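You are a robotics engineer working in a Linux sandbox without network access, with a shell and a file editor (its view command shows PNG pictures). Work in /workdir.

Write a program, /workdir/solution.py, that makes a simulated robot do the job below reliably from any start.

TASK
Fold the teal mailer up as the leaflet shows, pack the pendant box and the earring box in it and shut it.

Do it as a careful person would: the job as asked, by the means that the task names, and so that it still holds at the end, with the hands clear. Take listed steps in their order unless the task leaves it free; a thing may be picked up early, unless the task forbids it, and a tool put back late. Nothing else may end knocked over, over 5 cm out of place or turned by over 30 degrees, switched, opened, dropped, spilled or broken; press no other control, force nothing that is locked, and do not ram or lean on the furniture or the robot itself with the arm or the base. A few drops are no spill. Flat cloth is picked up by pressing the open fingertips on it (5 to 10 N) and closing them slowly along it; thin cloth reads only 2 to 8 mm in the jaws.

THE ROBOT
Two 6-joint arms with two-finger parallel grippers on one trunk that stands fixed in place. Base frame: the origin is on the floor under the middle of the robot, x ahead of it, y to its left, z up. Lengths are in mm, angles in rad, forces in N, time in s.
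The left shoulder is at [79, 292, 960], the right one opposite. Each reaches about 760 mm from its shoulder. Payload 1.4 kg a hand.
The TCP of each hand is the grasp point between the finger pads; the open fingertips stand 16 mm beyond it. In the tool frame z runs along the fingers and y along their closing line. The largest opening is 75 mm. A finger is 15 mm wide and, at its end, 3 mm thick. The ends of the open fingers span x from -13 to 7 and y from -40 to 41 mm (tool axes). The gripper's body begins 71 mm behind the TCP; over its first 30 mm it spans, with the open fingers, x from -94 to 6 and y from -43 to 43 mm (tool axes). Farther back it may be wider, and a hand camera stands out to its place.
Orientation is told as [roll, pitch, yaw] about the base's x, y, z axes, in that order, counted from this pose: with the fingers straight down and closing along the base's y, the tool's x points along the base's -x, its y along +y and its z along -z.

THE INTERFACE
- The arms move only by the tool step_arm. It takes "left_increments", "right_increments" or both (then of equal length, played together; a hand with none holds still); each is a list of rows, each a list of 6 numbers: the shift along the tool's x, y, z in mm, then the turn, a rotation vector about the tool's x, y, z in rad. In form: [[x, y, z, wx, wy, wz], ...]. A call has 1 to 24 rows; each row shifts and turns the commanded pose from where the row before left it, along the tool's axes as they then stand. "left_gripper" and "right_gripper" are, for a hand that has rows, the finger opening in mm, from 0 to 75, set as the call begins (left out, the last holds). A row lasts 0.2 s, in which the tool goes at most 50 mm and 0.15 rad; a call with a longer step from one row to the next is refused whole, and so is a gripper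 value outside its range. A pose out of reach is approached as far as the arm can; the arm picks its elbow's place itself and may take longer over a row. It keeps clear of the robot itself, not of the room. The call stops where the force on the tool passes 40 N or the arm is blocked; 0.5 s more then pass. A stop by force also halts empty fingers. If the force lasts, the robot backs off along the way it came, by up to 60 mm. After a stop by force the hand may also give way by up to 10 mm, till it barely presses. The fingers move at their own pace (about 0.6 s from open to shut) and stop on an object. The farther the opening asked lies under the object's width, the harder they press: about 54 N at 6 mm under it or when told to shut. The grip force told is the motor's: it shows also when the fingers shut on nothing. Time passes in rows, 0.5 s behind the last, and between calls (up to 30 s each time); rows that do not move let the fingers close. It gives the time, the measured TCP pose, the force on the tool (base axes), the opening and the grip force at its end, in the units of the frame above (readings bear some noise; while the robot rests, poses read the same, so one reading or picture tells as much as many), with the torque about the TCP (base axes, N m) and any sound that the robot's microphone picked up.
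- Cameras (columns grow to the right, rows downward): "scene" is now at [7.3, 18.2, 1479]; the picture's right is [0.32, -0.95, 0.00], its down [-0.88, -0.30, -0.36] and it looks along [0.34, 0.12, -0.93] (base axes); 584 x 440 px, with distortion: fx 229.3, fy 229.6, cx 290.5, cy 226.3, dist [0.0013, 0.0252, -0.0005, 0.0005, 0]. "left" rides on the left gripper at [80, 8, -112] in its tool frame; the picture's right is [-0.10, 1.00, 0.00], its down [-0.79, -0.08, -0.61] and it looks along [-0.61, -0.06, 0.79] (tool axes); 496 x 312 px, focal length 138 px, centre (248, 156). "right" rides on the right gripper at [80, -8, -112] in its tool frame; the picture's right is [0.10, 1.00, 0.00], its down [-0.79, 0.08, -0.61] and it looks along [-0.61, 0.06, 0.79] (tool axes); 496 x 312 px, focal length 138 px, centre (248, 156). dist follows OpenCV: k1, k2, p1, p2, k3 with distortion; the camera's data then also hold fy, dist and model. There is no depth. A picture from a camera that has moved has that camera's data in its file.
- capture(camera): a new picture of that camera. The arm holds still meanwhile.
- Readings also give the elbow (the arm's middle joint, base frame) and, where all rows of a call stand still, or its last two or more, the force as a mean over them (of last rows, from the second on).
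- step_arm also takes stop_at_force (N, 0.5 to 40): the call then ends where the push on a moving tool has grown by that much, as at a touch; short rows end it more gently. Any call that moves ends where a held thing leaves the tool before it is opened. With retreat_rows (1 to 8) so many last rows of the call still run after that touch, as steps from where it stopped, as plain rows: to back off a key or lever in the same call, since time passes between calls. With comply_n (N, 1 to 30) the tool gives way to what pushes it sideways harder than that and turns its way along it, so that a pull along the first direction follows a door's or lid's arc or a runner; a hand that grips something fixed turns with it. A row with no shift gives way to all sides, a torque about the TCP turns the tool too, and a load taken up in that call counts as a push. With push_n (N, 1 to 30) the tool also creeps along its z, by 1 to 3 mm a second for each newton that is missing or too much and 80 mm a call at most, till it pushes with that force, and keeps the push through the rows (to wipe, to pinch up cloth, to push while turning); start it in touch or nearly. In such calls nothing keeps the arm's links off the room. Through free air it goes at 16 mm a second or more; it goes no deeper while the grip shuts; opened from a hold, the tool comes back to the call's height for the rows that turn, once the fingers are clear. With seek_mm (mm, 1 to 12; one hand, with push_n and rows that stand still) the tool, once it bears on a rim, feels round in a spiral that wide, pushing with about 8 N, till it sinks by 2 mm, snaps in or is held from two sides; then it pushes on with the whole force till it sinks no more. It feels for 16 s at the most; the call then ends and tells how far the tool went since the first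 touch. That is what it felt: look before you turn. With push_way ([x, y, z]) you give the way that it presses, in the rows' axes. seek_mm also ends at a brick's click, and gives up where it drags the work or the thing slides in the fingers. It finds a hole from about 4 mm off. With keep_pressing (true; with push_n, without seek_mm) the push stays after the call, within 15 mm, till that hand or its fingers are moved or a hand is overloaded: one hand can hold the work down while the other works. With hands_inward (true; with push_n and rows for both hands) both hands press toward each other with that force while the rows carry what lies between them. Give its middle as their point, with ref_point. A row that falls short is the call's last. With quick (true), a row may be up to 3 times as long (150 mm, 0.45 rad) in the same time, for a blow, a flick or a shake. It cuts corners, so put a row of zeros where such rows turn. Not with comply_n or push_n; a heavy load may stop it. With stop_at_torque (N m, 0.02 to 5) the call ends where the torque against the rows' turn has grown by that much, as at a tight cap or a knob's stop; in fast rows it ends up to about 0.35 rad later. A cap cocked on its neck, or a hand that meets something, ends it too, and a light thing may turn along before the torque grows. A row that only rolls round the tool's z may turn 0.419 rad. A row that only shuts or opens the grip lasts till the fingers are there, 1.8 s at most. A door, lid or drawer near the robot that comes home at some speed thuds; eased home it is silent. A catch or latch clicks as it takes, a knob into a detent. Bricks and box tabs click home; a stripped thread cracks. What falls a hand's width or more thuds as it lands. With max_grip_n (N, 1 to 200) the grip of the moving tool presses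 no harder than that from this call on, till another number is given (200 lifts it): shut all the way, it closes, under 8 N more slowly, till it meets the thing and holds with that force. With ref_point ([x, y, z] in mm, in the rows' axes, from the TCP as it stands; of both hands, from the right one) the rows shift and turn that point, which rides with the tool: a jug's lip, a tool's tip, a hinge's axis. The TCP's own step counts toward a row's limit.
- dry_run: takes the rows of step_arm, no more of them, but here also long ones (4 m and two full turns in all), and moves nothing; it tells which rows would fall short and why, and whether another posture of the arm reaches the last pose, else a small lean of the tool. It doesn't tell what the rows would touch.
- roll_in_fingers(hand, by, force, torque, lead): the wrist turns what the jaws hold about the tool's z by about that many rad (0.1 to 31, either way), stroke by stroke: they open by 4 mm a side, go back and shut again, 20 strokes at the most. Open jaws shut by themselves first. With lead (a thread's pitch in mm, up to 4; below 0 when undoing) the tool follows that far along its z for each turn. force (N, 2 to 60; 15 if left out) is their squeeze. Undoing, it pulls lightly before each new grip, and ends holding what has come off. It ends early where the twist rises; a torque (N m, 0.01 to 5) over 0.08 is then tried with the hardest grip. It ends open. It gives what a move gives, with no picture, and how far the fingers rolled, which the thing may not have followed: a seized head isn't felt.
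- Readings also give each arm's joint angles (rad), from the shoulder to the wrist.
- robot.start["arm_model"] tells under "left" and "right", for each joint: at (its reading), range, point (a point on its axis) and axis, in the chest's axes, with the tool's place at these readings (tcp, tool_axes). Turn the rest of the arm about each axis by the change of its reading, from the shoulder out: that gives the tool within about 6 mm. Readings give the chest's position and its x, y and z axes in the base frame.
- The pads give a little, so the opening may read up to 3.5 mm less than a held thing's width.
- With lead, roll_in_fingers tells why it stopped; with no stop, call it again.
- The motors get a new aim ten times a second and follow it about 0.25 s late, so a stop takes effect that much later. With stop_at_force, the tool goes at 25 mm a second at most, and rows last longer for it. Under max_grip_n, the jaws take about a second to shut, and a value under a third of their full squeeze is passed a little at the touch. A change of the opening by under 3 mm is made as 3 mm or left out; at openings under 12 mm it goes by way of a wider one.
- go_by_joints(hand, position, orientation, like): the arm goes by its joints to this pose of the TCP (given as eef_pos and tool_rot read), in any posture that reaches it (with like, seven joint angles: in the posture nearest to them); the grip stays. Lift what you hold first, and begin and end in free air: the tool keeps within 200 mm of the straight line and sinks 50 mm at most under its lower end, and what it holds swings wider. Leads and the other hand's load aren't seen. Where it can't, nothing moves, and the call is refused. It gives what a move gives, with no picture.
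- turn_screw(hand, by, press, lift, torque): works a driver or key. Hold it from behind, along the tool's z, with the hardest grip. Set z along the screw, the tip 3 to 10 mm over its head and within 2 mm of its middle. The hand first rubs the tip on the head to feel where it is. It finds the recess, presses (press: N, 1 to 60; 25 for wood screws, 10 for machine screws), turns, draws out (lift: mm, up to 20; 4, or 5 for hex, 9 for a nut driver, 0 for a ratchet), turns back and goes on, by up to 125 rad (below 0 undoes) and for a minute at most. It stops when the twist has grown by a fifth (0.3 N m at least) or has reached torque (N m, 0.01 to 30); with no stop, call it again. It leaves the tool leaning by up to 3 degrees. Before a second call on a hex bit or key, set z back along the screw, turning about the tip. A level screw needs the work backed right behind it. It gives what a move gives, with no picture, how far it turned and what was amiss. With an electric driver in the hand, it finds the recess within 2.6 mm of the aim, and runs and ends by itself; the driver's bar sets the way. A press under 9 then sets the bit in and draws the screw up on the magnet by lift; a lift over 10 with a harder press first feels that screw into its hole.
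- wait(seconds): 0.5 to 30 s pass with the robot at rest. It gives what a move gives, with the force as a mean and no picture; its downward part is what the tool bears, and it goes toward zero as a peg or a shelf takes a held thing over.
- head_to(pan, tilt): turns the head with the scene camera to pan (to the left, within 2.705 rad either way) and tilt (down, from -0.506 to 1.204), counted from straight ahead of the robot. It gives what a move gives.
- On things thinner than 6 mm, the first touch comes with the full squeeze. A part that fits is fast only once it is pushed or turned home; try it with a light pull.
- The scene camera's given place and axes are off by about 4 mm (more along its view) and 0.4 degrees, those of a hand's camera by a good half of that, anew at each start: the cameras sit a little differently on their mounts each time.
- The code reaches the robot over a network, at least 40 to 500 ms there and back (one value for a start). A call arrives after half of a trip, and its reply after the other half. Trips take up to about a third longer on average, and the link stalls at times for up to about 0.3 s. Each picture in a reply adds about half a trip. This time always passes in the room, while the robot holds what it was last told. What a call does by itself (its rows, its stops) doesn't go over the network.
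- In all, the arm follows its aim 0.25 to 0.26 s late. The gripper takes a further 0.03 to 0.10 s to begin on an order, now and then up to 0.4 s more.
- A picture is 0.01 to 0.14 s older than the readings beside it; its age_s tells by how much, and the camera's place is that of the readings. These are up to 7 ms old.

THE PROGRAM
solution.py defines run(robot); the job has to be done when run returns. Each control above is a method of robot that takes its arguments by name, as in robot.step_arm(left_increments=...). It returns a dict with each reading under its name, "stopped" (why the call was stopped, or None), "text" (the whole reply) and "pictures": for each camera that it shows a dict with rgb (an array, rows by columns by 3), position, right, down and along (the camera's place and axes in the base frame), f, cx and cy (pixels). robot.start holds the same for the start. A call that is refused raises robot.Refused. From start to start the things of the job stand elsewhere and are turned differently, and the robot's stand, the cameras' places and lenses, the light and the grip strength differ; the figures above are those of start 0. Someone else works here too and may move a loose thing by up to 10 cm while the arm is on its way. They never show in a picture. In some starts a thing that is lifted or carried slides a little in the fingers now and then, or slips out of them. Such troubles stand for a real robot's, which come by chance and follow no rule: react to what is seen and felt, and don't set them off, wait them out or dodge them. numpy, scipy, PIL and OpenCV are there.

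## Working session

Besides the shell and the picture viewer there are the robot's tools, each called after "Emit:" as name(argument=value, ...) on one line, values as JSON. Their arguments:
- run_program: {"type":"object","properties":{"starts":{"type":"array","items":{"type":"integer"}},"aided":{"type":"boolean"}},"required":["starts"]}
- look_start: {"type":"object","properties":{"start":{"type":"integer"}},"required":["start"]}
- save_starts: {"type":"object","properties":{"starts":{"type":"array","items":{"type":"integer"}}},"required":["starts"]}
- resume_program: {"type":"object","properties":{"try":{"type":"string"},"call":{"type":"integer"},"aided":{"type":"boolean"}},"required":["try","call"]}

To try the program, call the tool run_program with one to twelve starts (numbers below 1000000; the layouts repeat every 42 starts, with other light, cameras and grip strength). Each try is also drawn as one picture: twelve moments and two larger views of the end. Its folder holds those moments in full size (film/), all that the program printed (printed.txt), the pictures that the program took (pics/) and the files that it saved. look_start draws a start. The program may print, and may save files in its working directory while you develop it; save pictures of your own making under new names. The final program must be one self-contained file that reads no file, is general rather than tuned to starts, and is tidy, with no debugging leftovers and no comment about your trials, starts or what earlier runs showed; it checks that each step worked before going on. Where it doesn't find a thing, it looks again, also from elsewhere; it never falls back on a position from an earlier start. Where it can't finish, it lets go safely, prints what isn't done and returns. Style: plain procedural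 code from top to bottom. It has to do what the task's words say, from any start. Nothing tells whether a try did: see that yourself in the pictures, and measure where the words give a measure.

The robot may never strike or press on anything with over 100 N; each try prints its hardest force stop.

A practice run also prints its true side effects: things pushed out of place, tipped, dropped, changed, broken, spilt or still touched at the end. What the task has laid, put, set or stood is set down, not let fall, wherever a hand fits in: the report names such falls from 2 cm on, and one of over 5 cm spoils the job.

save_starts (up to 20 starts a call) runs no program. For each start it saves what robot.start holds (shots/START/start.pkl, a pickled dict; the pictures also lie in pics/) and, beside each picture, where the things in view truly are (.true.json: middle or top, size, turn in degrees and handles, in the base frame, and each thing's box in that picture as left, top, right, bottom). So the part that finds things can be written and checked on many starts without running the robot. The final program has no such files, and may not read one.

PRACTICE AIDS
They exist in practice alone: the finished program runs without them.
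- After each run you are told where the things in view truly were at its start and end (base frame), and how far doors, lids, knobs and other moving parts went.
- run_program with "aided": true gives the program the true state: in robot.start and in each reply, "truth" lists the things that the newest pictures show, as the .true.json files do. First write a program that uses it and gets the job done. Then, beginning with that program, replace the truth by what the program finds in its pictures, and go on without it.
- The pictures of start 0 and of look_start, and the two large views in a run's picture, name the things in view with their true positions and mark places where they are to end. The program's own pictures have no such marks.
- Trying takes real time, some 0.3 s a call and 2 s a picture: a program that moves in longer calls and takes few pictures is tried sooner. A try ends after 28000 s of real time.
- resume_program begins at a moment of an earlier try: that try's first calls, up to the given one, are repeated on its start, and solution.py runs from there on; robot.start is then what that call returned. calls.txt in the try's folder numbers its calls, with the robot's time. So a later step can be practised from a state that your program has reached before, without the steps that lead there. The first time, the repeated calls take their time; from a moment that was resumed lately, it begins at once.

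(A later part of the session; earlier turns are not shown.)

```bash
cd /workdir; ls; wc -l *.py
```

```text
__pycache__
cal0.py
colfit.py
crop.py
dev.py
embed.py
fake.py
fit0.py
kin.py
lib.py
logpics.py
mk.sh
model.py
mont.py
motion.py
off.py
old
ops.py
out.sh
pics
prim.py
runs
shots
solution.py
spheres.npy
start0
state.py
tmp
util.py
vision.py
vt.py
x0.py
x1.py
x2.py
    27 cal0.py
    37 colfit.py
     8 crop.py
    83 dev.py
     6 embed.py
    30 fake.py
    48 fit0.py
   114 kin.py
   104 lib.py
    13 logpics.py
   200 model.py
    15 mont.py
   230 motion.py
    18 off.py
   378 ops.py
    58 prim.py
  1194 solution.py
     1 state.py
    27 util.py
   171 vision.py
    47 vt.py
     4 x0.py
    23 x1.py
    39 x2.py
  2875 total
```

```bash
cd /workdir; cat kin.py model.py
```

```text
import re

import numpy as np
import cv2
from scipy.spatial.transform import Rotation

HANDS = ('left', 'right')
TABLE = 740.0
S = {}


# ---------------------------------------------------------------- geometry

def turn(axis, degrees):
    """Rotation about a coordinate axis as 4x4; degrees may be an array."""
    a = np.radians(np.asarray(degrees, float))
    i, j = (axis + 1) % 3, (axis + 2) % 3
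    T = np.zeros(a.shape + (4, 4)) + np.eye(4)
    T[..., i, i] = T[..., j, j] = np.cos(a)
    T[..., j, i] = np.sin(a)
    T[..., i, j] = -np.sin(a)
    return T


def shift(x, y=0.0, z=0.0):
    x, y, z = np.broadcast_arrays(x, y, z)
    T = np.zeros(x.shape + (4, 4)) + np.eye(4)
    T[..., 0, 3], T[..., 1, 3], T[..., 2, 3] = x, y, z
    return T


def pose(R, p):
    R, p = np.asarray(R, float), np.asarray(p, float)
    T = np.zeros(np.broadcast_shapes(R.shape[:-2], p.shape[:-1]) + (4, 4)) + np.eye(4)
    T[..., :3, :3] = R[..., :3, :3]
    T[..., :3, 3] = p
    return T


def inv(T):
    R = np.swapaxes(T[..., :3, :3], -1, -2)
    return pose(R, -(R @ T[..., :3, 3:])[..., 0])


def apply(T, points):
    points = np.asarray(points, float)
    if points.ndim == 1:
        return T[..., :3, :3] @ points + T[..., :3, 3]
    return points @ np.swapaxes(T[..., :3, :3], -1, -2) + T[..., None, :3, 3]


def twist(v):
    """Pose from a shift (mm) and a rotation vector (rad)."""
    return pose(cv2.Rodrigues(np.array(v[3:6], float))[0], v[:3])


def untwist(T):
    return np.r_[T[:3, 3], Rotation.from_matrix(T[:3, :3]).as_rotvec()]


def unit(v):
    v = np.asarray(v, float)
    return v / (np.linalg.norm(v, axis=-1, keepdims=True) + 1e-12)


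# ---------------------------------------------------------------- arms

DOWN = np.diag([-1.0, 1, -1, 1])
SIDE = {'left': 1, 'right': -1}
LOW = np.array([-148, -88, 2, -88, -88, -118.0])
HIGH = np.array([148, 118, 175, 88, 88, 118.0])
TOOL = shift(44, 0, 166.3)


def links(hand, q):
    """Frames of the six links for joint angles in degrees; the last one is the TCP."""
    T = shift(60, 300 * SIDE[hand], 960) @ turn(2, q[..., 0])
    frames = [T]
    for k, offset, axis in ((1, (20, 0, 0), 1), (2, (0, 0, 264), 1), (3, (-60, 0, 245), 1), (4, (0, 0, 74), 0)):
        T = T @ shift(*offset) @ turn(axis, q[..., k])
        frames.append(T)
    return np.stack(frames + [T @ turn(2, q[..., 5]) @ TOOL], -3)


def forward(hand, q):
    return links(hand, q)[..., 5, :, :]


def inverse(hand, T):
    """Joint angles for TCP poses; a pose out of reach gives a stretched elbow beyond its limit."""
    wrist = (T @ inv(TOOL))[..., :3, 3] - [60, 300 * SIDE[hand], 960]
    q0 = np.arctan2(wrist[..., 1], wrist[..., 0])
    R = turn(2, -np.degrees(q0)) @ T
    pitch = np.arctan2(R[..., 0, 2], R[..., 2, 2]) % (2 * np.pi)
    r = np.hypot(wrist[..., 0], wrist[..., 1]) - 20 - 74 * np.sin(pitch)
    z = wrist[..., 2] - 74 * np.cos(pitch)
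    fore = np.hypot(60, 245)
    bend = np.arccos(np.clip((r * r + z * z - 264 ** 2 - fore ** 2) / (2 * 264 * fore), -1, 1))
    q1 = np.arctan2(r, z) - np.arctan2(fore * np.sin(bend), 264 + fore * np.cos(bend))
    q2 = np.where(bend > 0.1, bend + np.arctan2(60, 245), -1.0)
    q4 = -np.arcsin(np.clip(R[..., 1, 2], -1, 1))
    return np.degrees(np.stack([q0, q1, q2, pitch - q1 - q2, q4, np.arctan2(R[..., 1, 0], R[..., 1, 1])], -1))


def jacobian(hand, q, point):
    """Motion and turn, per rad of each joint, of a point that rides with the hand: (..., 6, 6)."""
    F = links(hand, q)
    axes = np.stack([F[..., k, :3, a] for k, a in enumerate((2, 1, 1, 1, 0, 2))], -2)
    return np.concatenate([np.cross(axes, point[..., None, :] - F[..., :3, 3][..., [0, 1, 2, 3, 4, 4], :]), axes], -1)


def reading(reply, hand):
    R = Rotation.from_euler('xyz', reply[hand + '_tool_rot']).as_matrix()
    return pose(R, reply[hand + '_eef_pos']) @ DOWN
from kin import *


# ---------------------------------------------------------------- the mailer
# Mailer frame: origin on the table under the middle of the base, x to the right, y toward the lid.

def blank():
    """Each panel: parent, a point of its crease, its outward direction and its outline, all as it lies flat."""
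    def both(half):
        return half + [(-x, y) for x, y in half[::-1]]

    panels = {
        'base': (None, (0, 0), 0, both([(93.3, -51.5), (93.3, 51.5)])),
        'front wall': ('base', (0, -51.5), -90, both([(90, -114), (90, -51.5)])),
        'back wall': ('base', (0, 51.5), 90, both([(90, 51.5), (90, 114.4)])),
        'lid': ('back wall', (0, 114.4), 90, both([(82, 114.4), (82, 214)])),
        'tuck flap': ('lid', (0, 214), 90, both([(77, 214), (77, 252), (72, 265), (59, 270)]))}
    ear = [(90, 54), (137, 54), (137, 97.5), (112, 112), (90, 112)]
    for side, s in (('left ', -1), ('right ', 1)):
        for name, parent, point, outline in (
                ('front ear', 'front wall', (90, -83), [(x, -y) for x, y in ear[::-1]]),
                ('back ear', 'back wall', (90, 83), ear),
                ('outer wall', 'base', (93.3, 0), [(93.3, -52), (156.3, -52), (156.3, 52), (93.3, 52)]),
                ('wall top', side + 'outer wall', (156.3, 0), [(156.3, -48.5), (163.3, -48.5), (163.3, 48.5), (156.3, 48.5)]),
                ('inner wall', side + 'wall top', (163.3, 0), [(163.3, -48.5), (224, -45.5), (224, 45.5), (163.3, 48.5)]),
                ('lid wing', 'lid', (82, 165), [(82, 115.5), (100, 122), (120, 138), (136, 159), (136, 186), (82, 205)])):
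            panels[side + name] = (parent, (s * point[0], point[1]), 90 - 90 * s, [(s * x, y) for x, y in outline[::s]])
    return panels


BLANK = blank()
NAMES = list(BLANK)
INDEX = {name: i for i, name in enumerate(NAMES)}
PARENT = [INDEX.get(BLANK[name][0], -1) for name in NAMES]
FLAT = np.array([shift(*BLANK[name][1]) @ turn(2, BLANK[name][2]) for name in NAMES])
OUTLINE = [apply(inv(FLAT[i]), [(x, y, 0) for x, y in BLANK[name][3]])[:, :2] for i, name in enumerate(NAMES)]
CARD = 1.5


def borders(outline):
    """The lines round a convex outline as (nx, ny, c), positive outside, padded to eight."""
    d = unit(np.roll(outline, -1, 0) - outline)
    n = np.c_[d[:, 1], -d[:, 0]]
    return np.resize(np.c_[n, -(n * outline).sum(1)], (8, 3))


BORDER = np.array([borders(outline) for outline in OUTLINE])

# The estimate S['x']: the mailer's place, its creases, how it is raised off the table,
# for each arm the joints' offsets, a shift, the camera's seat and the joints' passing play, and the scene camera's seat.
SLOT = {name: i for i, name in enumerate(['x', 'y', 'yaw'] + NAMES[1:] + ['lift', 'tilt', 'roll'])}
ARM = {'left': 22, 'right': 43, 'scene': 64}
SIZE = 70


def angle(name):
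    return S['x'][SLOT[name]]


def shape(changes=None):
    """The mailer as estimated, with some figures changed; lists of figures give a run of shapes."""
    values = np.broadcast_arrays(0, *(changes or {}).values())
    x = S['x'][:22] + np.zeros(values[0].shape + (1,))
    for name, value in zip(changes or {}, values[1:]):
        x[..., SLOT[name]] = value
    return x


def mailer(x=None):
    x = S['x'] if x is None else x
    return shift(x[..., 0], x[..., 1], TABLE) @ turn(2, x[..., 2])


def panels(x):
    """Frames of all panels: x outward from the crease, y along it, z the way it folds."""
    x = np.asarray(x)
    lift, tilt, roll = np.moveaxis(x[..., 19:22], -1, 0)
    frames = [mailer(x) @ shift(0, 51.5, CARD + lift) @ turn(0, -tilt) @ turn(1, roll) @ shift(0, -51.5)]
    for i in range(1, len(NAMES)):
        frames.append(frames[PARENT[i]] @ inv(FLAT[PARENT[i]]) @ FLAT[i] @ turn(1, -x[..., 2 + i]))
    return np.stack(frames, -3)


def panel(name, x=None):
    return panels(shape() if x is None else x)[..., INDEX[name], :, :]


def depth_in(name, points):
    """How far points of a panel's plane lie inside its outline."""
    return -(points[..., :2] @ BORDER[INDEX[name], :, :2].T + BORDER[INDEX[name], :, 2]).max(-1)


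def inland(points):
    """How far points lie inside the table's front edge."""
    return points[..., :2] @ S['edge'][:2] - S['edge'][2]


RIM = [np.vstack([np.linspace(a, b, int(np.linalg.norm(b - a) / 18) + 1, endpoint=False) for a, b in zip(outline, np.roll(outline, -1, 0))])
       for outline in OUTLINE]


def box_distance(points, frame, half):
    d = np.abs(apply(inv(frame), points.reshape(-1, 3))) - half
    return (np.linalg.norm(np.maximum(d, 0), axis=1) + np.minimum(d.max(1), 0)).reshape(points.shape[:-1])


def plate_distance(points):
    return np.hypot(np.maximum(points[..., 0] - 172, 0), np.maximum(np.abs(points[..., 2] - 865) - 42, 0))


def card_room(shapes):
    """Free room round the mailer in each of these shapes; its base has to stay on the table."""
    frames = panels(shapes)
    points = np.concatenate([apply(frames[..., i, :, :], np.c_[rim, 0 * rim[:, 0]]) for i, rim in enumerate(RIM)], -2)
    free = np.minimum(plate_distance(points).min(-1), inland(points[..., :len(RIM[0]), :]).min(-1))
    for frame, half in S['things'].values():
        free = np.minimum(free, box_distance(points, frame, half).min(-1))
    return free


def card_distance(frames, points):
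    """Distance of points (..., K, n, 3) from each panel of the K shapes: (..., K, panel, n)."""
    local = apply(inv(frames).astype(np.float32), points[..., None, :, :]).astype(np.float32)
    outside = (local[..., :2] @ np.swapaxes(BORDER[..., :2], 1, 2).astype(np.float32) + BORDER[:, None, :, 2].astype(np.float32)).max(-1)
    return np.hypot(np.maximum(outside, 0), local[..., 2]) - CARD


# ---------------------------------------------------------------- shapes of the robot
# Hand poses below are those of the fingertips' end, with the tool's axes.

TIP = 16.0
ARM_BALLS = np.array([
    [1, 0, 0, 264, 50], [2, 0, 0, 60, 40], [2, -18, 0, 118, 36], [2, -40, 0, 182, 38], [2, -60, 0, 245, 42],
    [2, -60, 16, 250, 42], [2, -60, -16, 250, 42], [3, 0, 0, 74, 34], [3, -38, 0, 74, 40], [3, 20, 0, 74, 40],
    [3, -35, 0, 35, 38], [4, 0, 0, 0, 34], [4, 0, 0, 35, 32]])


def hand_balls(opening):
    """Balls (x, y, z, radius) that fill the hand."""
    balls = []
    for h, width, count in ((1.5, 12, 3), (7, 17, 3), (13, 22, 3), (20, 28, 3), (28, 34, 3), (38, 41, 3), (50, 50, 3), (62, 60, 3), (74, 80, 4)):
        r = 1.25 + 0.115 * h
        for x in np.linspace(6 - r, 6 - width + r, count):
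            balls += [(x, s * (opening / 2 + r), -h, r) for s in (-1, 1)]
    balls += [(x, y, -98, 15) for x in (-8, -32, -56, -80) for y in (-29, 0, 29)]
    return np.array(balls + [(-44, 0, -130, 32), (10, 0, -135, 12), (45, 0, -138, 12), (92, 0, -132, 24)])


def calibrated(hand, q, x=None):
    """True link frames for joint readings q."""
    c = (S['x'] if x is None else x)[..., ARM[hand]:]
    return shift(*c[..., 6:9].T)[..., None, :, :] @ links(hand, q + c[..., :6] + c[..., 15:21])


def tip_pose(hand, q):
    return calibrated(hand, q)[..., 5, :, :] @ shift(0, 0, TIP)


def joints_for(hand, T):
    c = S['x'][ARM[hand]:]
    return inverse(hand, shift(*-c[6:9]) @ T @ shift(0, 0, -TIP)) - c[:6] - c[15:21]


def body(hand, q, opening, frames=calibrated):
    """Centres (..., n, 3) and radii of the balls of arm and hand, and how far each lies behind the fingertips."""
    F = frames(hand, q)
    G = F[..., ARM_BALLS[:, 0], :, :]
    arm = (G[..., :3, :3] @ ARM_BALLS[:, 1:4, None])[..., 0] + G[..., :3, 3]
    balls = hand_balls(opening)
    centres = np.concatenate([arm, apply(F[..., 5, :, :] @ shift(0, 0, TIP), balls[:, :3])], -2)
    return centres, np.r_[ARM_BALLS[:, 4], balls[:, 3]], np.r_[np.full(len(ARM_BALLS), 200), -balls[:, 2]]


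def room(hand, q, opening, shapes=None, touching=()):
    """Least free room (mm) along joint paths (..., K, 6); the fingertips may be nearer to the panels that they are to touch."""
    centres, radii, behind = body(hand, q, opening)
    near = np.maximum(0, 16 - 0.3 * behind) * bool(touching)
    slack = 0.3 * near - radii
    free = centres[..., 2] - TABLE + near - radii
    frames = panels(np.atleast_2d(shape() if shapes is None else shapes))
    free = np.minimum(free, (card_distance(frames, centres) + 0.7 * np.outer([name in touching for name in NAMES], near)).min(-2) + slack)
    for frame, half in S['things'].values():
        free = np.minimum(free, box_distance(centres, frame, half) + slack)
    free = np.minimum(free, np.where(np.arange(len(radii)) > 3, plate_distance(centres) - radii - 12, 99))
    limits = 2.5 * np.minimum(q - LOW, HIGH - q).min(-1)
    return np.minimum(free.min(-1), limits).min(-1)


def arm_gap(hand, q, other_q):
    """Free room between the two arms, less a margin for the robot's own guard."""
    a, ra, ha = body(hand, q, S['opening'][hand], links)
    b, rb, _ = body(other(hand), other_q, S['opening'][other(hand)], links)
    keep = (ha > 70) | (np.arange(len(ha)) % 5 == 0)
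    a, b = a[..., keep, :], b[..., keep, :]
    d = (a * a).sum(-1)[..., :, None] + (b * b).sum(-1)[..., None, :] - 2 * a @ np.swapaxes(b, -1, -2)
    return (np.sqrt(np.maximum(d, 0)) - ra[keep, None] - rb[keep]).min((-1, -2)) - 25


def other(hand):
    return 'left' if hand == 'right' else 'right'
```

```bash
cd /workdir; cat motion.py vision.py
```

```text
from model import *


# ---------------------------------------------------------------- moving

STIFFNESS = np.array([400, 400, 400, 10, 10, 10.0])
RANDOM = np.random.default_rng(0)


class Trouble(Exception):
    """A step that could not be done."""


def note(reply):
    S['reply'] = reply
    S['q'] = {hand: inverse(hand, reading(reply, hand)) for hand in HANDS}
    return reply


def where(hand):
    return tip_pose(hand, S['q'][hand])


def sag(hand, q, load):
    """How far the soft joints have to be aimed past q for the hand to exert a load: force (N) and torque (N mm)."""
    J = jacobian(hand, q, apply(forward(hand, q), [0, 0, TIP]))
    return np.degrees(J @ load / 1000 / STIFFNESS)


def bearing(T, point, force):
    """The load of a force that acts at a point of the hand."""
    return np.r_[force, np.cross(T[:3, :3] @ point, force)]


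def drive(paths, speed=40, rest=0, grip=None, **options):
    """Play joint paths, one for each hand in paths, at so many mm a row."""
    paths = {hand: np.vstack([S['aim'][hand], path]) for hand, path in paths.items()}
    count = max(len(path) for path in paths.values())
    paths = {hand: path[np.minimum(np.arange(count), len(path) - 1)] for hand, path in paths.items()}
    fine = np.linspace(0, count - 1, 12 * (count - 1) + 1)
    need = np.zeros(len(fine) - 1)
    speed = np.interp(fine[1:], np.arange(1, count), np.resize(speed, count - 1))

    def at(path, t):
        return np.stack([np.interp(t, np.arange(count), path[:, j]) for j in range(6)], 1)

    for hand, path in paths.items():
        q = at(path, fine)
        T = forward(hand, q)
        step = inv(T[:-1]) @ T[1:]
        spin = Rotation.from_matrix(step[:, :3, :3]).magnitude()
        need = np.max([need, np.linalg.norm(step[:, :3, 3], axis=1) / speed, spin / np.minimum(0.14, speed / 150),
                       np.abs(np.diff(q, axis=0)).max(1) / 10], 0)
    clock = np.r_[0, np.cumsum(need + 1e-6)]
    t = np.interp(np.linspace(0, clock[-1], int(clock[-1]) + 2), clock, fine)
    t = np.r_[t, [count - 1] * rest]
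    aims = {hand: at(path, t) for hand, path in paths.items()}
    for hand in paths if grip is not None else ():
        options[hand + '_gripper'] = S['opening'][hand] = float(grip)
    for first in range(0, len(t) - 1, 24):
        for hand, q in aims.items():
            T = forward(hand, q[first:first + 25])
            options[hand + '_increments'] = [untwist(step).tolist() for step in inv(T[:-1]) @ T[1:]]
            S['aim'][hand] = q[first:first + 25][-1]
        reply = note(S['robot'].step_arm(**options))
        short = re.search(r'as far as the arm can: row (\d+)', reply['text'])
        if reply['stopped'] or short:
            for hand, q in aims.items():
                S['aim'][hand] = S['q'][hand] if reply['stopped'] else q[first + int(short[1]) - 1]
                S['goal'][hand] = where(hand), np.zeros(6)
                S['lost'].add(hand)
            debug('stopped:', reply['stopped'], [l for l in reply['text'].split('\n') if 'reach' in l])
            raise Trouble('a hand met something' if reply['stopped'] else 'a pose was out of reach')


def recall(hand):
    """After a stop, tell a hand in free air anew where it is."""
    if hand in S['lost']:
        T = forward(hand, S['q'][hand])
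        S['aim'][hand], S['goal'][hand] = S['q'][hand], (where(hand), np.zeros(6))
        note(S['robot'].go_by_joints(hand=hand, position=T[:3, 3].tolist(),
                                     orientation=Rotation.from_matrix((T @ DOWN)[:3, :3]).as_euler('xyz').tolist()))
        S['lost'].remove(hand)


def between(A, B, count):
    spin = untwist(inv(A) @ B)[3:]
    return np.array([pose(A @ twist([0, 0, 0, *spin * t]), A[:3, 3] + t * (B - A)[:3, 3]) for t in np.linspace(0, 1, count + 1)[1:]])


def aim_along(hand, poses, forces=None):
    """Joint aims that take the fingertips straight through these poses, pressing with these forces."""
    poses = np.reshape(poses, (-1, 4, 4))
    loads = np.zeros((len(poses), 6))
    if forces is not None:
        loads[:, :np.shape(forces)[-1]] = forces
    last, last_force = S['goal'][hand]
    path = []
    for T, force in zip(poses, loads):
        for k, P in enumerate(between(last, T, 4)):
            q = joints_for(hand, P)
            path.append(np.clip(q + sag(hand, q, last_force + (force - last_force) * (k + 1) / 4), LOW + 1, HIGH - 1))
        last, last_force = T, force
    S['goal'][hand] = last, last_force


def move(hand, poses, forces=None, **options):
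    drive({hand: aim_along(hand, poses, forces)}, **options)


def settle(hand, goal, within=1.0, tries=3, **options):
    """Go to a pose in free air and take out what the joints' friction leaves."""
    aim = goal
    for _ in range(tries + 1):
        move(hand, aim, speed=20, **options)
        miss = (goal - where(hand))[:3, 3]
        if np.linalg.norm(miss) < within:
            break
        aim = shift(*np.clip(0.8 * miss, -6, 6)) @ aim


def route(hand, goal, opening):
    """A joint path to goal that keeps clear of everything: two trees are grown from its ends till they meet."""
    ends = np.clip([joints_for(hand, S['goal'][hand][0]), goal], LOW + 1, HIGH - 1)
    tips = tip_pose(hand, ends)

    def free(q):
        return np.minimum(room(hand, q[:, None], opening), arm_gap(hand, q, S['q'][other(hand)]))

    def line(a, b):
        return np.linspace(a, b, int(np.abs(b - a).max() / 1.5) + 3)[1:]

    def reach(a, b):
        """The part of the straight way from a to b that is clear, and whether that is all of it."""
        path = line(a, b)
        for first in range(0, len(path), 12):
            q = path[first:first + 12]
            gone = np.linalg.norm(tip_pose(hand, q)[:, None, :3, 3] - tips[:, :3, 3], axis=2)
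            clear = free(q) > np.minimum((start_room - 2 + 0.15 * gone).min(1), 22)
            if not clear.all():
                return path[:max(first + clear.argmin() - 1, 0)], False
        return path, True

    def branch(tree, node):
        return branch(tree, tree[node][1]) + [tree[node][0]] if node else [tree[0][0]]

    start_room = free(ends)
    if start_room[1] < -8:
        raise Trouble('no room for the %s hand at its goal' % hand)
    trees = [[(q, 0)] for q in ends]
    for attempt in range(1200):
        side = attempt % 2
        tree, far = trees[side], trees[1 - side]
        node = RANDOM.integers(len(tree))
        if attempt < 2:
            target = tree[0][0]
        elif RANDOM.random() < 0.7:
            T = tip_pose(hand, tree[node][0])
            target = joints_for(hand, shift(*RANDOM.normal([0, 0, 50], 45)) @ T @ shift(0, 0, -RANDOM.uniform(0, 80)))
        else:
            target = tree[node][0] + RANDOM.normal(0, 25, 6)
        grown = reach(tree[node][0], np.clip(target, LOW, HIGH))[0]
        if len(grown):
            tree.append((grown[-1], node))
            nearest = np.argmin([np.abs(q - grown[-1]).max() for q, _ in far])
            if reach(grown[-1], far[nearest][0])[1]:
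                way = branch(tree, len(tree) - 1) + branch(far, nearest)[::-1]
                way = way[::-1] if side else way
                break
    else:
        raise Trouble('no free way for the %s hand' % hand)
    path = np.vstack([way[0]] + [line(a, b) for a, b in zip(way, way[1:])])
    for _ in range(40 * (attempt > 1)):
        i, j = sorted(RANDOM.integers(len(path), size=2))
        if j > i + 4 and reach(path[i], path[j])[1]:
            path = np.vstack([path[:i + 1], line(path[i], path[j]), path[j + 1:]])
    return path


def travel(hand, goal, opening=None):
    opening = S['opening'][hand] if opening is None else opening
    recall(hand)
    path = route(hand, joints_for(hand, goal), opening)
    S['goal'][hand] = goal, np.zeros(6)
    drive({hand: path}, speed=np.clip(0.7 * room(hand, path[:, None], opening), 10, 45), grip=opening)


def stance(yaw, toward=0.0, lean=0.0):
    """A hand pointing down, its back toward yaw, its wrist leaning by lean toward that direction."""
    return turn(2, toward) @ turn(1, lean) @ turn(2, np.subtract(yaw, toward)) @ DOWN


def stances(count, lean=60):
    return stance(RANDOM.uniform(-180, 180, count), RANDOM.uniform(-180, 180, count), lean * np.sqrt(RANDOM.uniform(0, 1, count)))


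def rate(hand, paths, opening, shapes=None, cost=0.0, beside=None, touching=NAMES):
    """Marks for candidate paths (N, K, 4, 4): free room in mm, less their cost. beside holds the other arm's joints meanwhile."""
    q = joints_for(hand, paths)
    inside = np.minimum(q - LOW, HIGH - q).min((1, 2))
    cost = cost + np.maximum(np.abs(np.diff(q, axis=1)).max((1, 2), initial=0) - 60, 0)
    low = np.minimum(apply(paths, [[-87, -35, -98], [-87, 35, -98], [92, 0, -132]])[..., 2].min((1, 2)) - TABLE - 25, 0)
    good = np.argsort(0.2 * cost - np.minimum(2.5 * inside, 8) - low)[:450]
    parts = np.array_split(good, len(good) // 40 + 1)
    free = np.concatenate([room(hand, q[part], opening, shapes, touching) for part in parts])
    marks = np.full(len(paths), -9999.0)
    marks[good] = np.minimum(free, 14) + 0.03 * np.minimum(inside[good], 25) - cost[good] + 2 * np.minimum(free - 5, 0)
    if beside is not None:
        gap = np.concatenate([arm_gap(hand, q[part], beside).min(-1) for part in parts])
        marks[good] += 0.2 * np.minimum(gap - 35, 0) + 2 * np.minimum(gap - 12, 0)
    return marks


def search(low, high, judge, count=1500, rounds=8, seed=None):
    """The best figures between low and high, and their mark: good ones that differ are varied in the next round."""
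    width = np.subtract(high, low) + 1e-9
    figures = RANDOM.uniform(low, high, (count, len(low)))
    if seed is not None:
        figures[0] = seed
    for k in range(rounds):
        marks = judge(figures)
        best = []
        for n in np.argsort(-marks):
            if len(best) < 14 and all(np.abs((figures[n] - figures[best]) / width).max(1) > 0.3 * max(1 - 1.6 * k / rounds, 0)):
                best.append(n)
        parents = figures[np.resize(best, 140)]
        spread = 0.1 * 0.15 ** (k / rounds) * width * (RANDOM.random(parents.shape) < 0.6)
        figures, mark = np.clip(np.vstack([figures[best], parents + RANDOM.normal(0, 1, spread.shape) * spread]), low, high), marks[best[0]]
    return figures[0], mark
from motion import *


# ---------------------------------------------------------------- seeing the mailer

def rim_samples():
    """Points along the panels' borders: panel, place, direction, and whether the card is cut there rather than creased."""
    rows = []
    for i, outline in enumerate(OUTLINE):
        for a, b in zip(outline, np.roll(outline, -1, 0)):
            count = int(np.linalg.norm(b - a) / 6)
            for p in a + (b - a) * (np.arange(count)[:, None] + 0.5) / max(count, 1):
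                x, y, _ = flat = apply(FLAT[i], [*p, 0])
                joined = [j for j in range(len(NAMES)) if i == PARENT[j] or j == PARENT[i]]
                creased = any(depth_in(NAMES[j], apply(inv(FLAT[j]), flat)) > -0.2 for j in joined)
                if not (abs(x) < 13 and y < -110 or abs(x) > 220 and abs(y) < 13):
                    rows.append((i, *p, *unit(b - a), not creased))
    rows = np.array(rows)
    return rows[:, 0].astype(int), rows[:, 1:3], rows[:, 3:5], rows[:, 5] > 0


def face_samples():
    grid = np.mgrid[3.5:190:14, -91:92:14].reshape(2, -1).T
    rows = [(i, *p) for i, name in enumerate(NAMES) for p in grid - [94 * (i == 0), 0] if depth_in(name, p) > 3]
    return np.array(rows)[:, 0].astype(int), np.c_[np.array(rows)[:, 1:], np.zeros(len(rows))]


RIM_PANEL, RIM_PLACE, RIM_WAY, RIM_CUT = rim_samples()
FACE_PANEL, FACE_PLACE = face_samples()


def project(view, camera, points):
    p = apply(inv(camera), points)
    return np.where(p[..., 2:] > 15, p[..., :2] / np.maximum(p[..., 2:], 1) * view['f'] + view['centre'], -999)


def rays(view, camera, pixels):
    xy = (pixels - view['centre']) / view['f']
    return unit(np.concatenate([xy, np.ones_like(xy[..., :1])], -1) @ camera[:3, :3].T)


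def sample(image, pixels):
    """The picture's values at these pixels; zero outside it."""
    flat = np.asarray(pixels, np.float32).reshape(-1, 2)
    padded = np.resize(flat, (len(flat) // 1000 + 1, 1000, 2))
    values = cv2.remap(image, padded, None, cv2.INTER_LINEAR)
    return values.reshape((-1,) + image.shape[2:])[:len(flat)].reshape(pixels.shape[:-1] + image.shape[2:])


def camera_of(view, x=None):
    """Where the camera truly stood, by the estimate x."""
    x = S['x'] if x is None else x
    name = view['name']
    seat = x[..., ARM[name] + 9 * (name in HANDS):][..., :6]
    seat = view['seat'] @ pose(Rotation.from_rotvec(np.radians(seat[..., 3:])).as_matrix(), seat[..., :3])
    return calibrated(name, view['q'], x)[..., 5, :, :] @ seat if name in HANDS else seat


def prepare(name, picture):
    """A picture made ready for measuring: its colours, how teal each pixel is, and where the robot does not hide the room."""
    rgb, f, centre = picture['rgb'], picture['f'], np.array([picture['cx'], picture['cy']])
    if 'dist' in picture:
        given, wanted = (np.array([[f, 0, centre[0]], [0, fy, centre[1]], [0, 0, 1]]) for fy in (picture['fy'], f))
        rgb = cv2.undistort(rgb, given, np.array(picture['dist']), None, wanted)
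    colour = cv2.GaussianBlur(rgb.astype(np.float32), (0, 0), 0.6)
    red, green, blue = np.moveaxis(colour, 2, 0)
    teal = np.clip((np.minimum(green, 0.5 * (green + blue)) - red) / (colour.mean(2) + 14) * 3.5 - 0.45, 0, 1)
    told = pose(np.array([picture['right'], picture['down'], picture['along']]).T, picture['position'])
    view = dict(name=name, f=f, centre=centre - 0.5, colour=colour, teal=teal, seat=told)
    if name in HANDS:
        view.update(q=S['q'][name], seat=inv(forward(name, S['q'][name])) @ told)
    camera = camera_of(view)
    way = rays(view, camera, np.moveaxis(np.mgrid[1.5:rgb.shape[0]:4, 1.5:rgb.shape[1]:4][::-1], 0, 2))
    hidden = np.zeros(way.shape[:2], bool)
    for hand in HANDS:
        centres, radii, _ = body(hand, S['q'][hand], S['reply'][hand + '_width'])
        far = np.linalg.norm(centres - camera[:3, 3], axis=1)
        seen = far > radii + 40 * (hand == name)
        wide = np.arcsin((radii[seen] + (1.5 if hand == name else 7)) / (far[seen] + 7)) + 2.5 / f
        hidden |= (way @ unit(centres - camera[:3, 3])[seen].T > np.cos(wide)).any(2)
    view['open'] = cv2.resize((~hidden).astype(np.float32), rgb.shape[1::-1])
    view['open'][:3] = view['open'][-3:] = view['open'][:, :3] = view['open'][:, -3:] = 0
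    return view


def first_hit(frames, eye, way):
    """For rays (K, n, 3) from the eye into K shapes: which panel each meets first, and how far off (inf for none)."""
    back = inv(frames).astype(np.float32)
    start = apply(back, eye.astype(np.float32)).astype(np.float32)[:, :, None]
    way = way.astype(np.float32)[:, None] @ np.swapaxes(back[..., :3, :3], -1, -2)
    far = -start[..., 2] / (way[..., 2] + 1e-9)
    lines = BORDER.astype(np.float32)
    outside = ((start[..., :2] + far[..., None] * way[..., :2]) @ np.swapaxes(lines[..., :2], 1, 2) + lines[:, None, :, 2]).max(-1)
    far = np.where((outside < 1.2) & (far > 0), far, np.inf)
    return far.argmin(1), far.min(1)


def rim_in_view(view, camera, frames, chosen):
    """The chosen rim samples of K shapes as the camera sees them: their place on the panel, pixel, outward direction,
    weight (zero where hidden or not to be made out) and whether more card lies beyond them."""
    F, eye = frames[:, RIM_PANEL[chosen]], camera[:3, 3]
    place, way = RIM_PLACE[chosen], RIM_WAY[chosen]
    along = (F[..., :3, :2] @ way[:, :, None])[..., 0]
    side = np.sign(((eye - F[..., :3, 3]) * F[..., :3, 2]).sum(-1))
    normal, outward = F[..., :3, 2] * side[..., None], np.cross(along, F[..., :3, 2])
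    points = (F[..., :3, :2] @ place[:, :, None])[..., 0] + F[..., :3, 3] + CARD * normal
    pixel = project(view, camera, points)
    step, aside = project(view, camera, points + along) - pixel, project(view, camera, points + outward) - pixel
    out = unit(step[..., ::-1] * [1, -1])
    across = (aside * out).sum(-1)
    out *= np.sign(across)[..., None]
    far = np.linalg.norm(points - eye, axis=-1)
    within, beyond = (first_hit(frames, eye, rays(view, camera, pixel + reach * out)) for reach in (-2.5, 2 + 2.5 * view['f'] / far[..., None]))
    seen = (within[0] == RIM_PANEL[chosen]) & (beyond[1] > far - np.where(RIM_CUT[chosen], 3, 14)) & (beyond[0] != RIM_PANEL[chosen]) | (
        (within[0] == RIM_PANEL[chosen]) & np.isinf(beyond[1]))
    inner = np.isfinite(beyond[1])
    alike = np.abs((frames[np.arange(len(frames))[:, None], beyond[0], :3, 2] * normal).sum(-1)) > 0.9
    cut_shows = RIM_CUT[chosen] & ((outward * (eye - points)).sum(-1) / far * 3 * view['f'] / far > 0.9)
    seen &= (~inner | ~alike | cut_shows) & (np.abs(across) > 0.15) & (sample(view['open'], pixel) > 0.9)
    weight = seen * np.minimum(np.linalg.norm(step, axis=-1) * 1.2, 1) * np.where(inner & ~cut_shows, 0.5, 1)
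    return np.concatenate([place + 0 * side[..., None], CARD * side[..., None]], -1), pixel, out, weight, inner


def edge_marks(view, pixel, out, inner, reach):
    """How much the picture looks like the card's edge at each half pixel within reach of these pixels."""
    steps = np.arange(-reach - 2, reach + 2.1, 0.5)
    at = pixel[..., None, :] + steps[:, None] * out[..., None, :]
    aside = 1.3 * out[..., None, ::-1] * [1, -1]
    colour, teal = (sample(view[key], at + aside) + sample(view[key], at - aside) for key in ('colour', 'teal'))
    change = np.linalg.norm(colour[..., 6:-2, :] - colour[..., 2:-6, :], axis=-1)
    change /= change + 0.3 * colour[..., :-8, 1] + 25
    return 1.5 * change * teal[..., :-8] / 2 * (1 - np.minimum(teal[..., 7:-1], teal[..., 8:]) / 2 * np.where(inner, 0.25, 0.9)[..., None])


def fit(views, x, P):
    """The estimate and its covariance after fitting the card's edges in these views; x and P are those before."""
    start, tight, doubt = x, np.linalg.inv(P), P
    everything = np.arange(len(RIM_PANEL))
    for trust in (0.002, 0.01, 0.05, 0.25, 1, 1):
        tried = x + np.vstack([np.zeros(SIZE), 0.02 * np.eye(SIZE)])
        frames = panels(tried)
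        rows = []
        for view in views:
            cameras = camera_of(view, tried)
            place, pixel, out, weight, inner = (a[0] for a in rim_in_view(view, cameras[0], frames[:1], everything))
            seen = weight > 0
            F = frames[:, RIM_PANEL[seen]]
            points = (F[..., :3, :3] @ place[seen, :, None])[..., 0] + F[..., :3, 3]
            pixels = project(view, cameras, points)
            J = ((pixels[1:] - pixels[0]) * out[seen]).sum(-1).T / 0.02
            spread = np.sqrt(((J @ doubt) * J).sum(1) + 1.5)
            reach = int(np.clip(2.5 * spread.max(initial=0), 4, 26))
            steps = np.arange(-reach, reach + 0.1, 0.5)
            marks = edge_marks(view, pixel[seen], out[seen], inner[seen], reach)
            best = (marks * np.exp(-0.2 * (steps / spread[:, None]) ** 2)).argmax(1)
            near = np.maximum(marks - 0.75 * marks[np.arange(len(best)), best, None], 0) * (np.abs(steps - steps[best, None]) < 1.6)
            found = np.clip((marks[np.arange(len(best)), best] - 0.15) / 0.25, 0, 1)
            noise = 0.5 + 0.6 * view['f'] / np.linalg.norm(points[0] - cameras[0, :3, 3], axis=1)
            rows.append(np.c_[J, near @ steps / (near.sum(1) + 1e-9), weight[seen], found, noise, RIM_PANEL[seen]])
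        rows = np.vstack(rows)
        J, (miss, weight, found, noise, owner) = rows[:, :SIZE], rows[:, SIZE:].T
        left = miss * 0
        for _ in range(5):
            agree = found / (1 + (left / (1.2 * noise * trust ** -0.25)) ** 2) ** 2
            weighted = J.T * (trust * weight * agree / (2.5 * noise) ** 2)
            doubt = np.linalg.inv(tight + weighted @ J)
            step = doubt @ (weighted @ miss - tight @ (x - start))
            left = miss - J @ step
        x = x + step
    owner = owner.astype(int)
    return x, doubt, np.bincount(owner, weight, len(NAMES)), np.bincount(owner, weight * found * (np.abs(left) < 1.6 * noise), len(NAMES))
```

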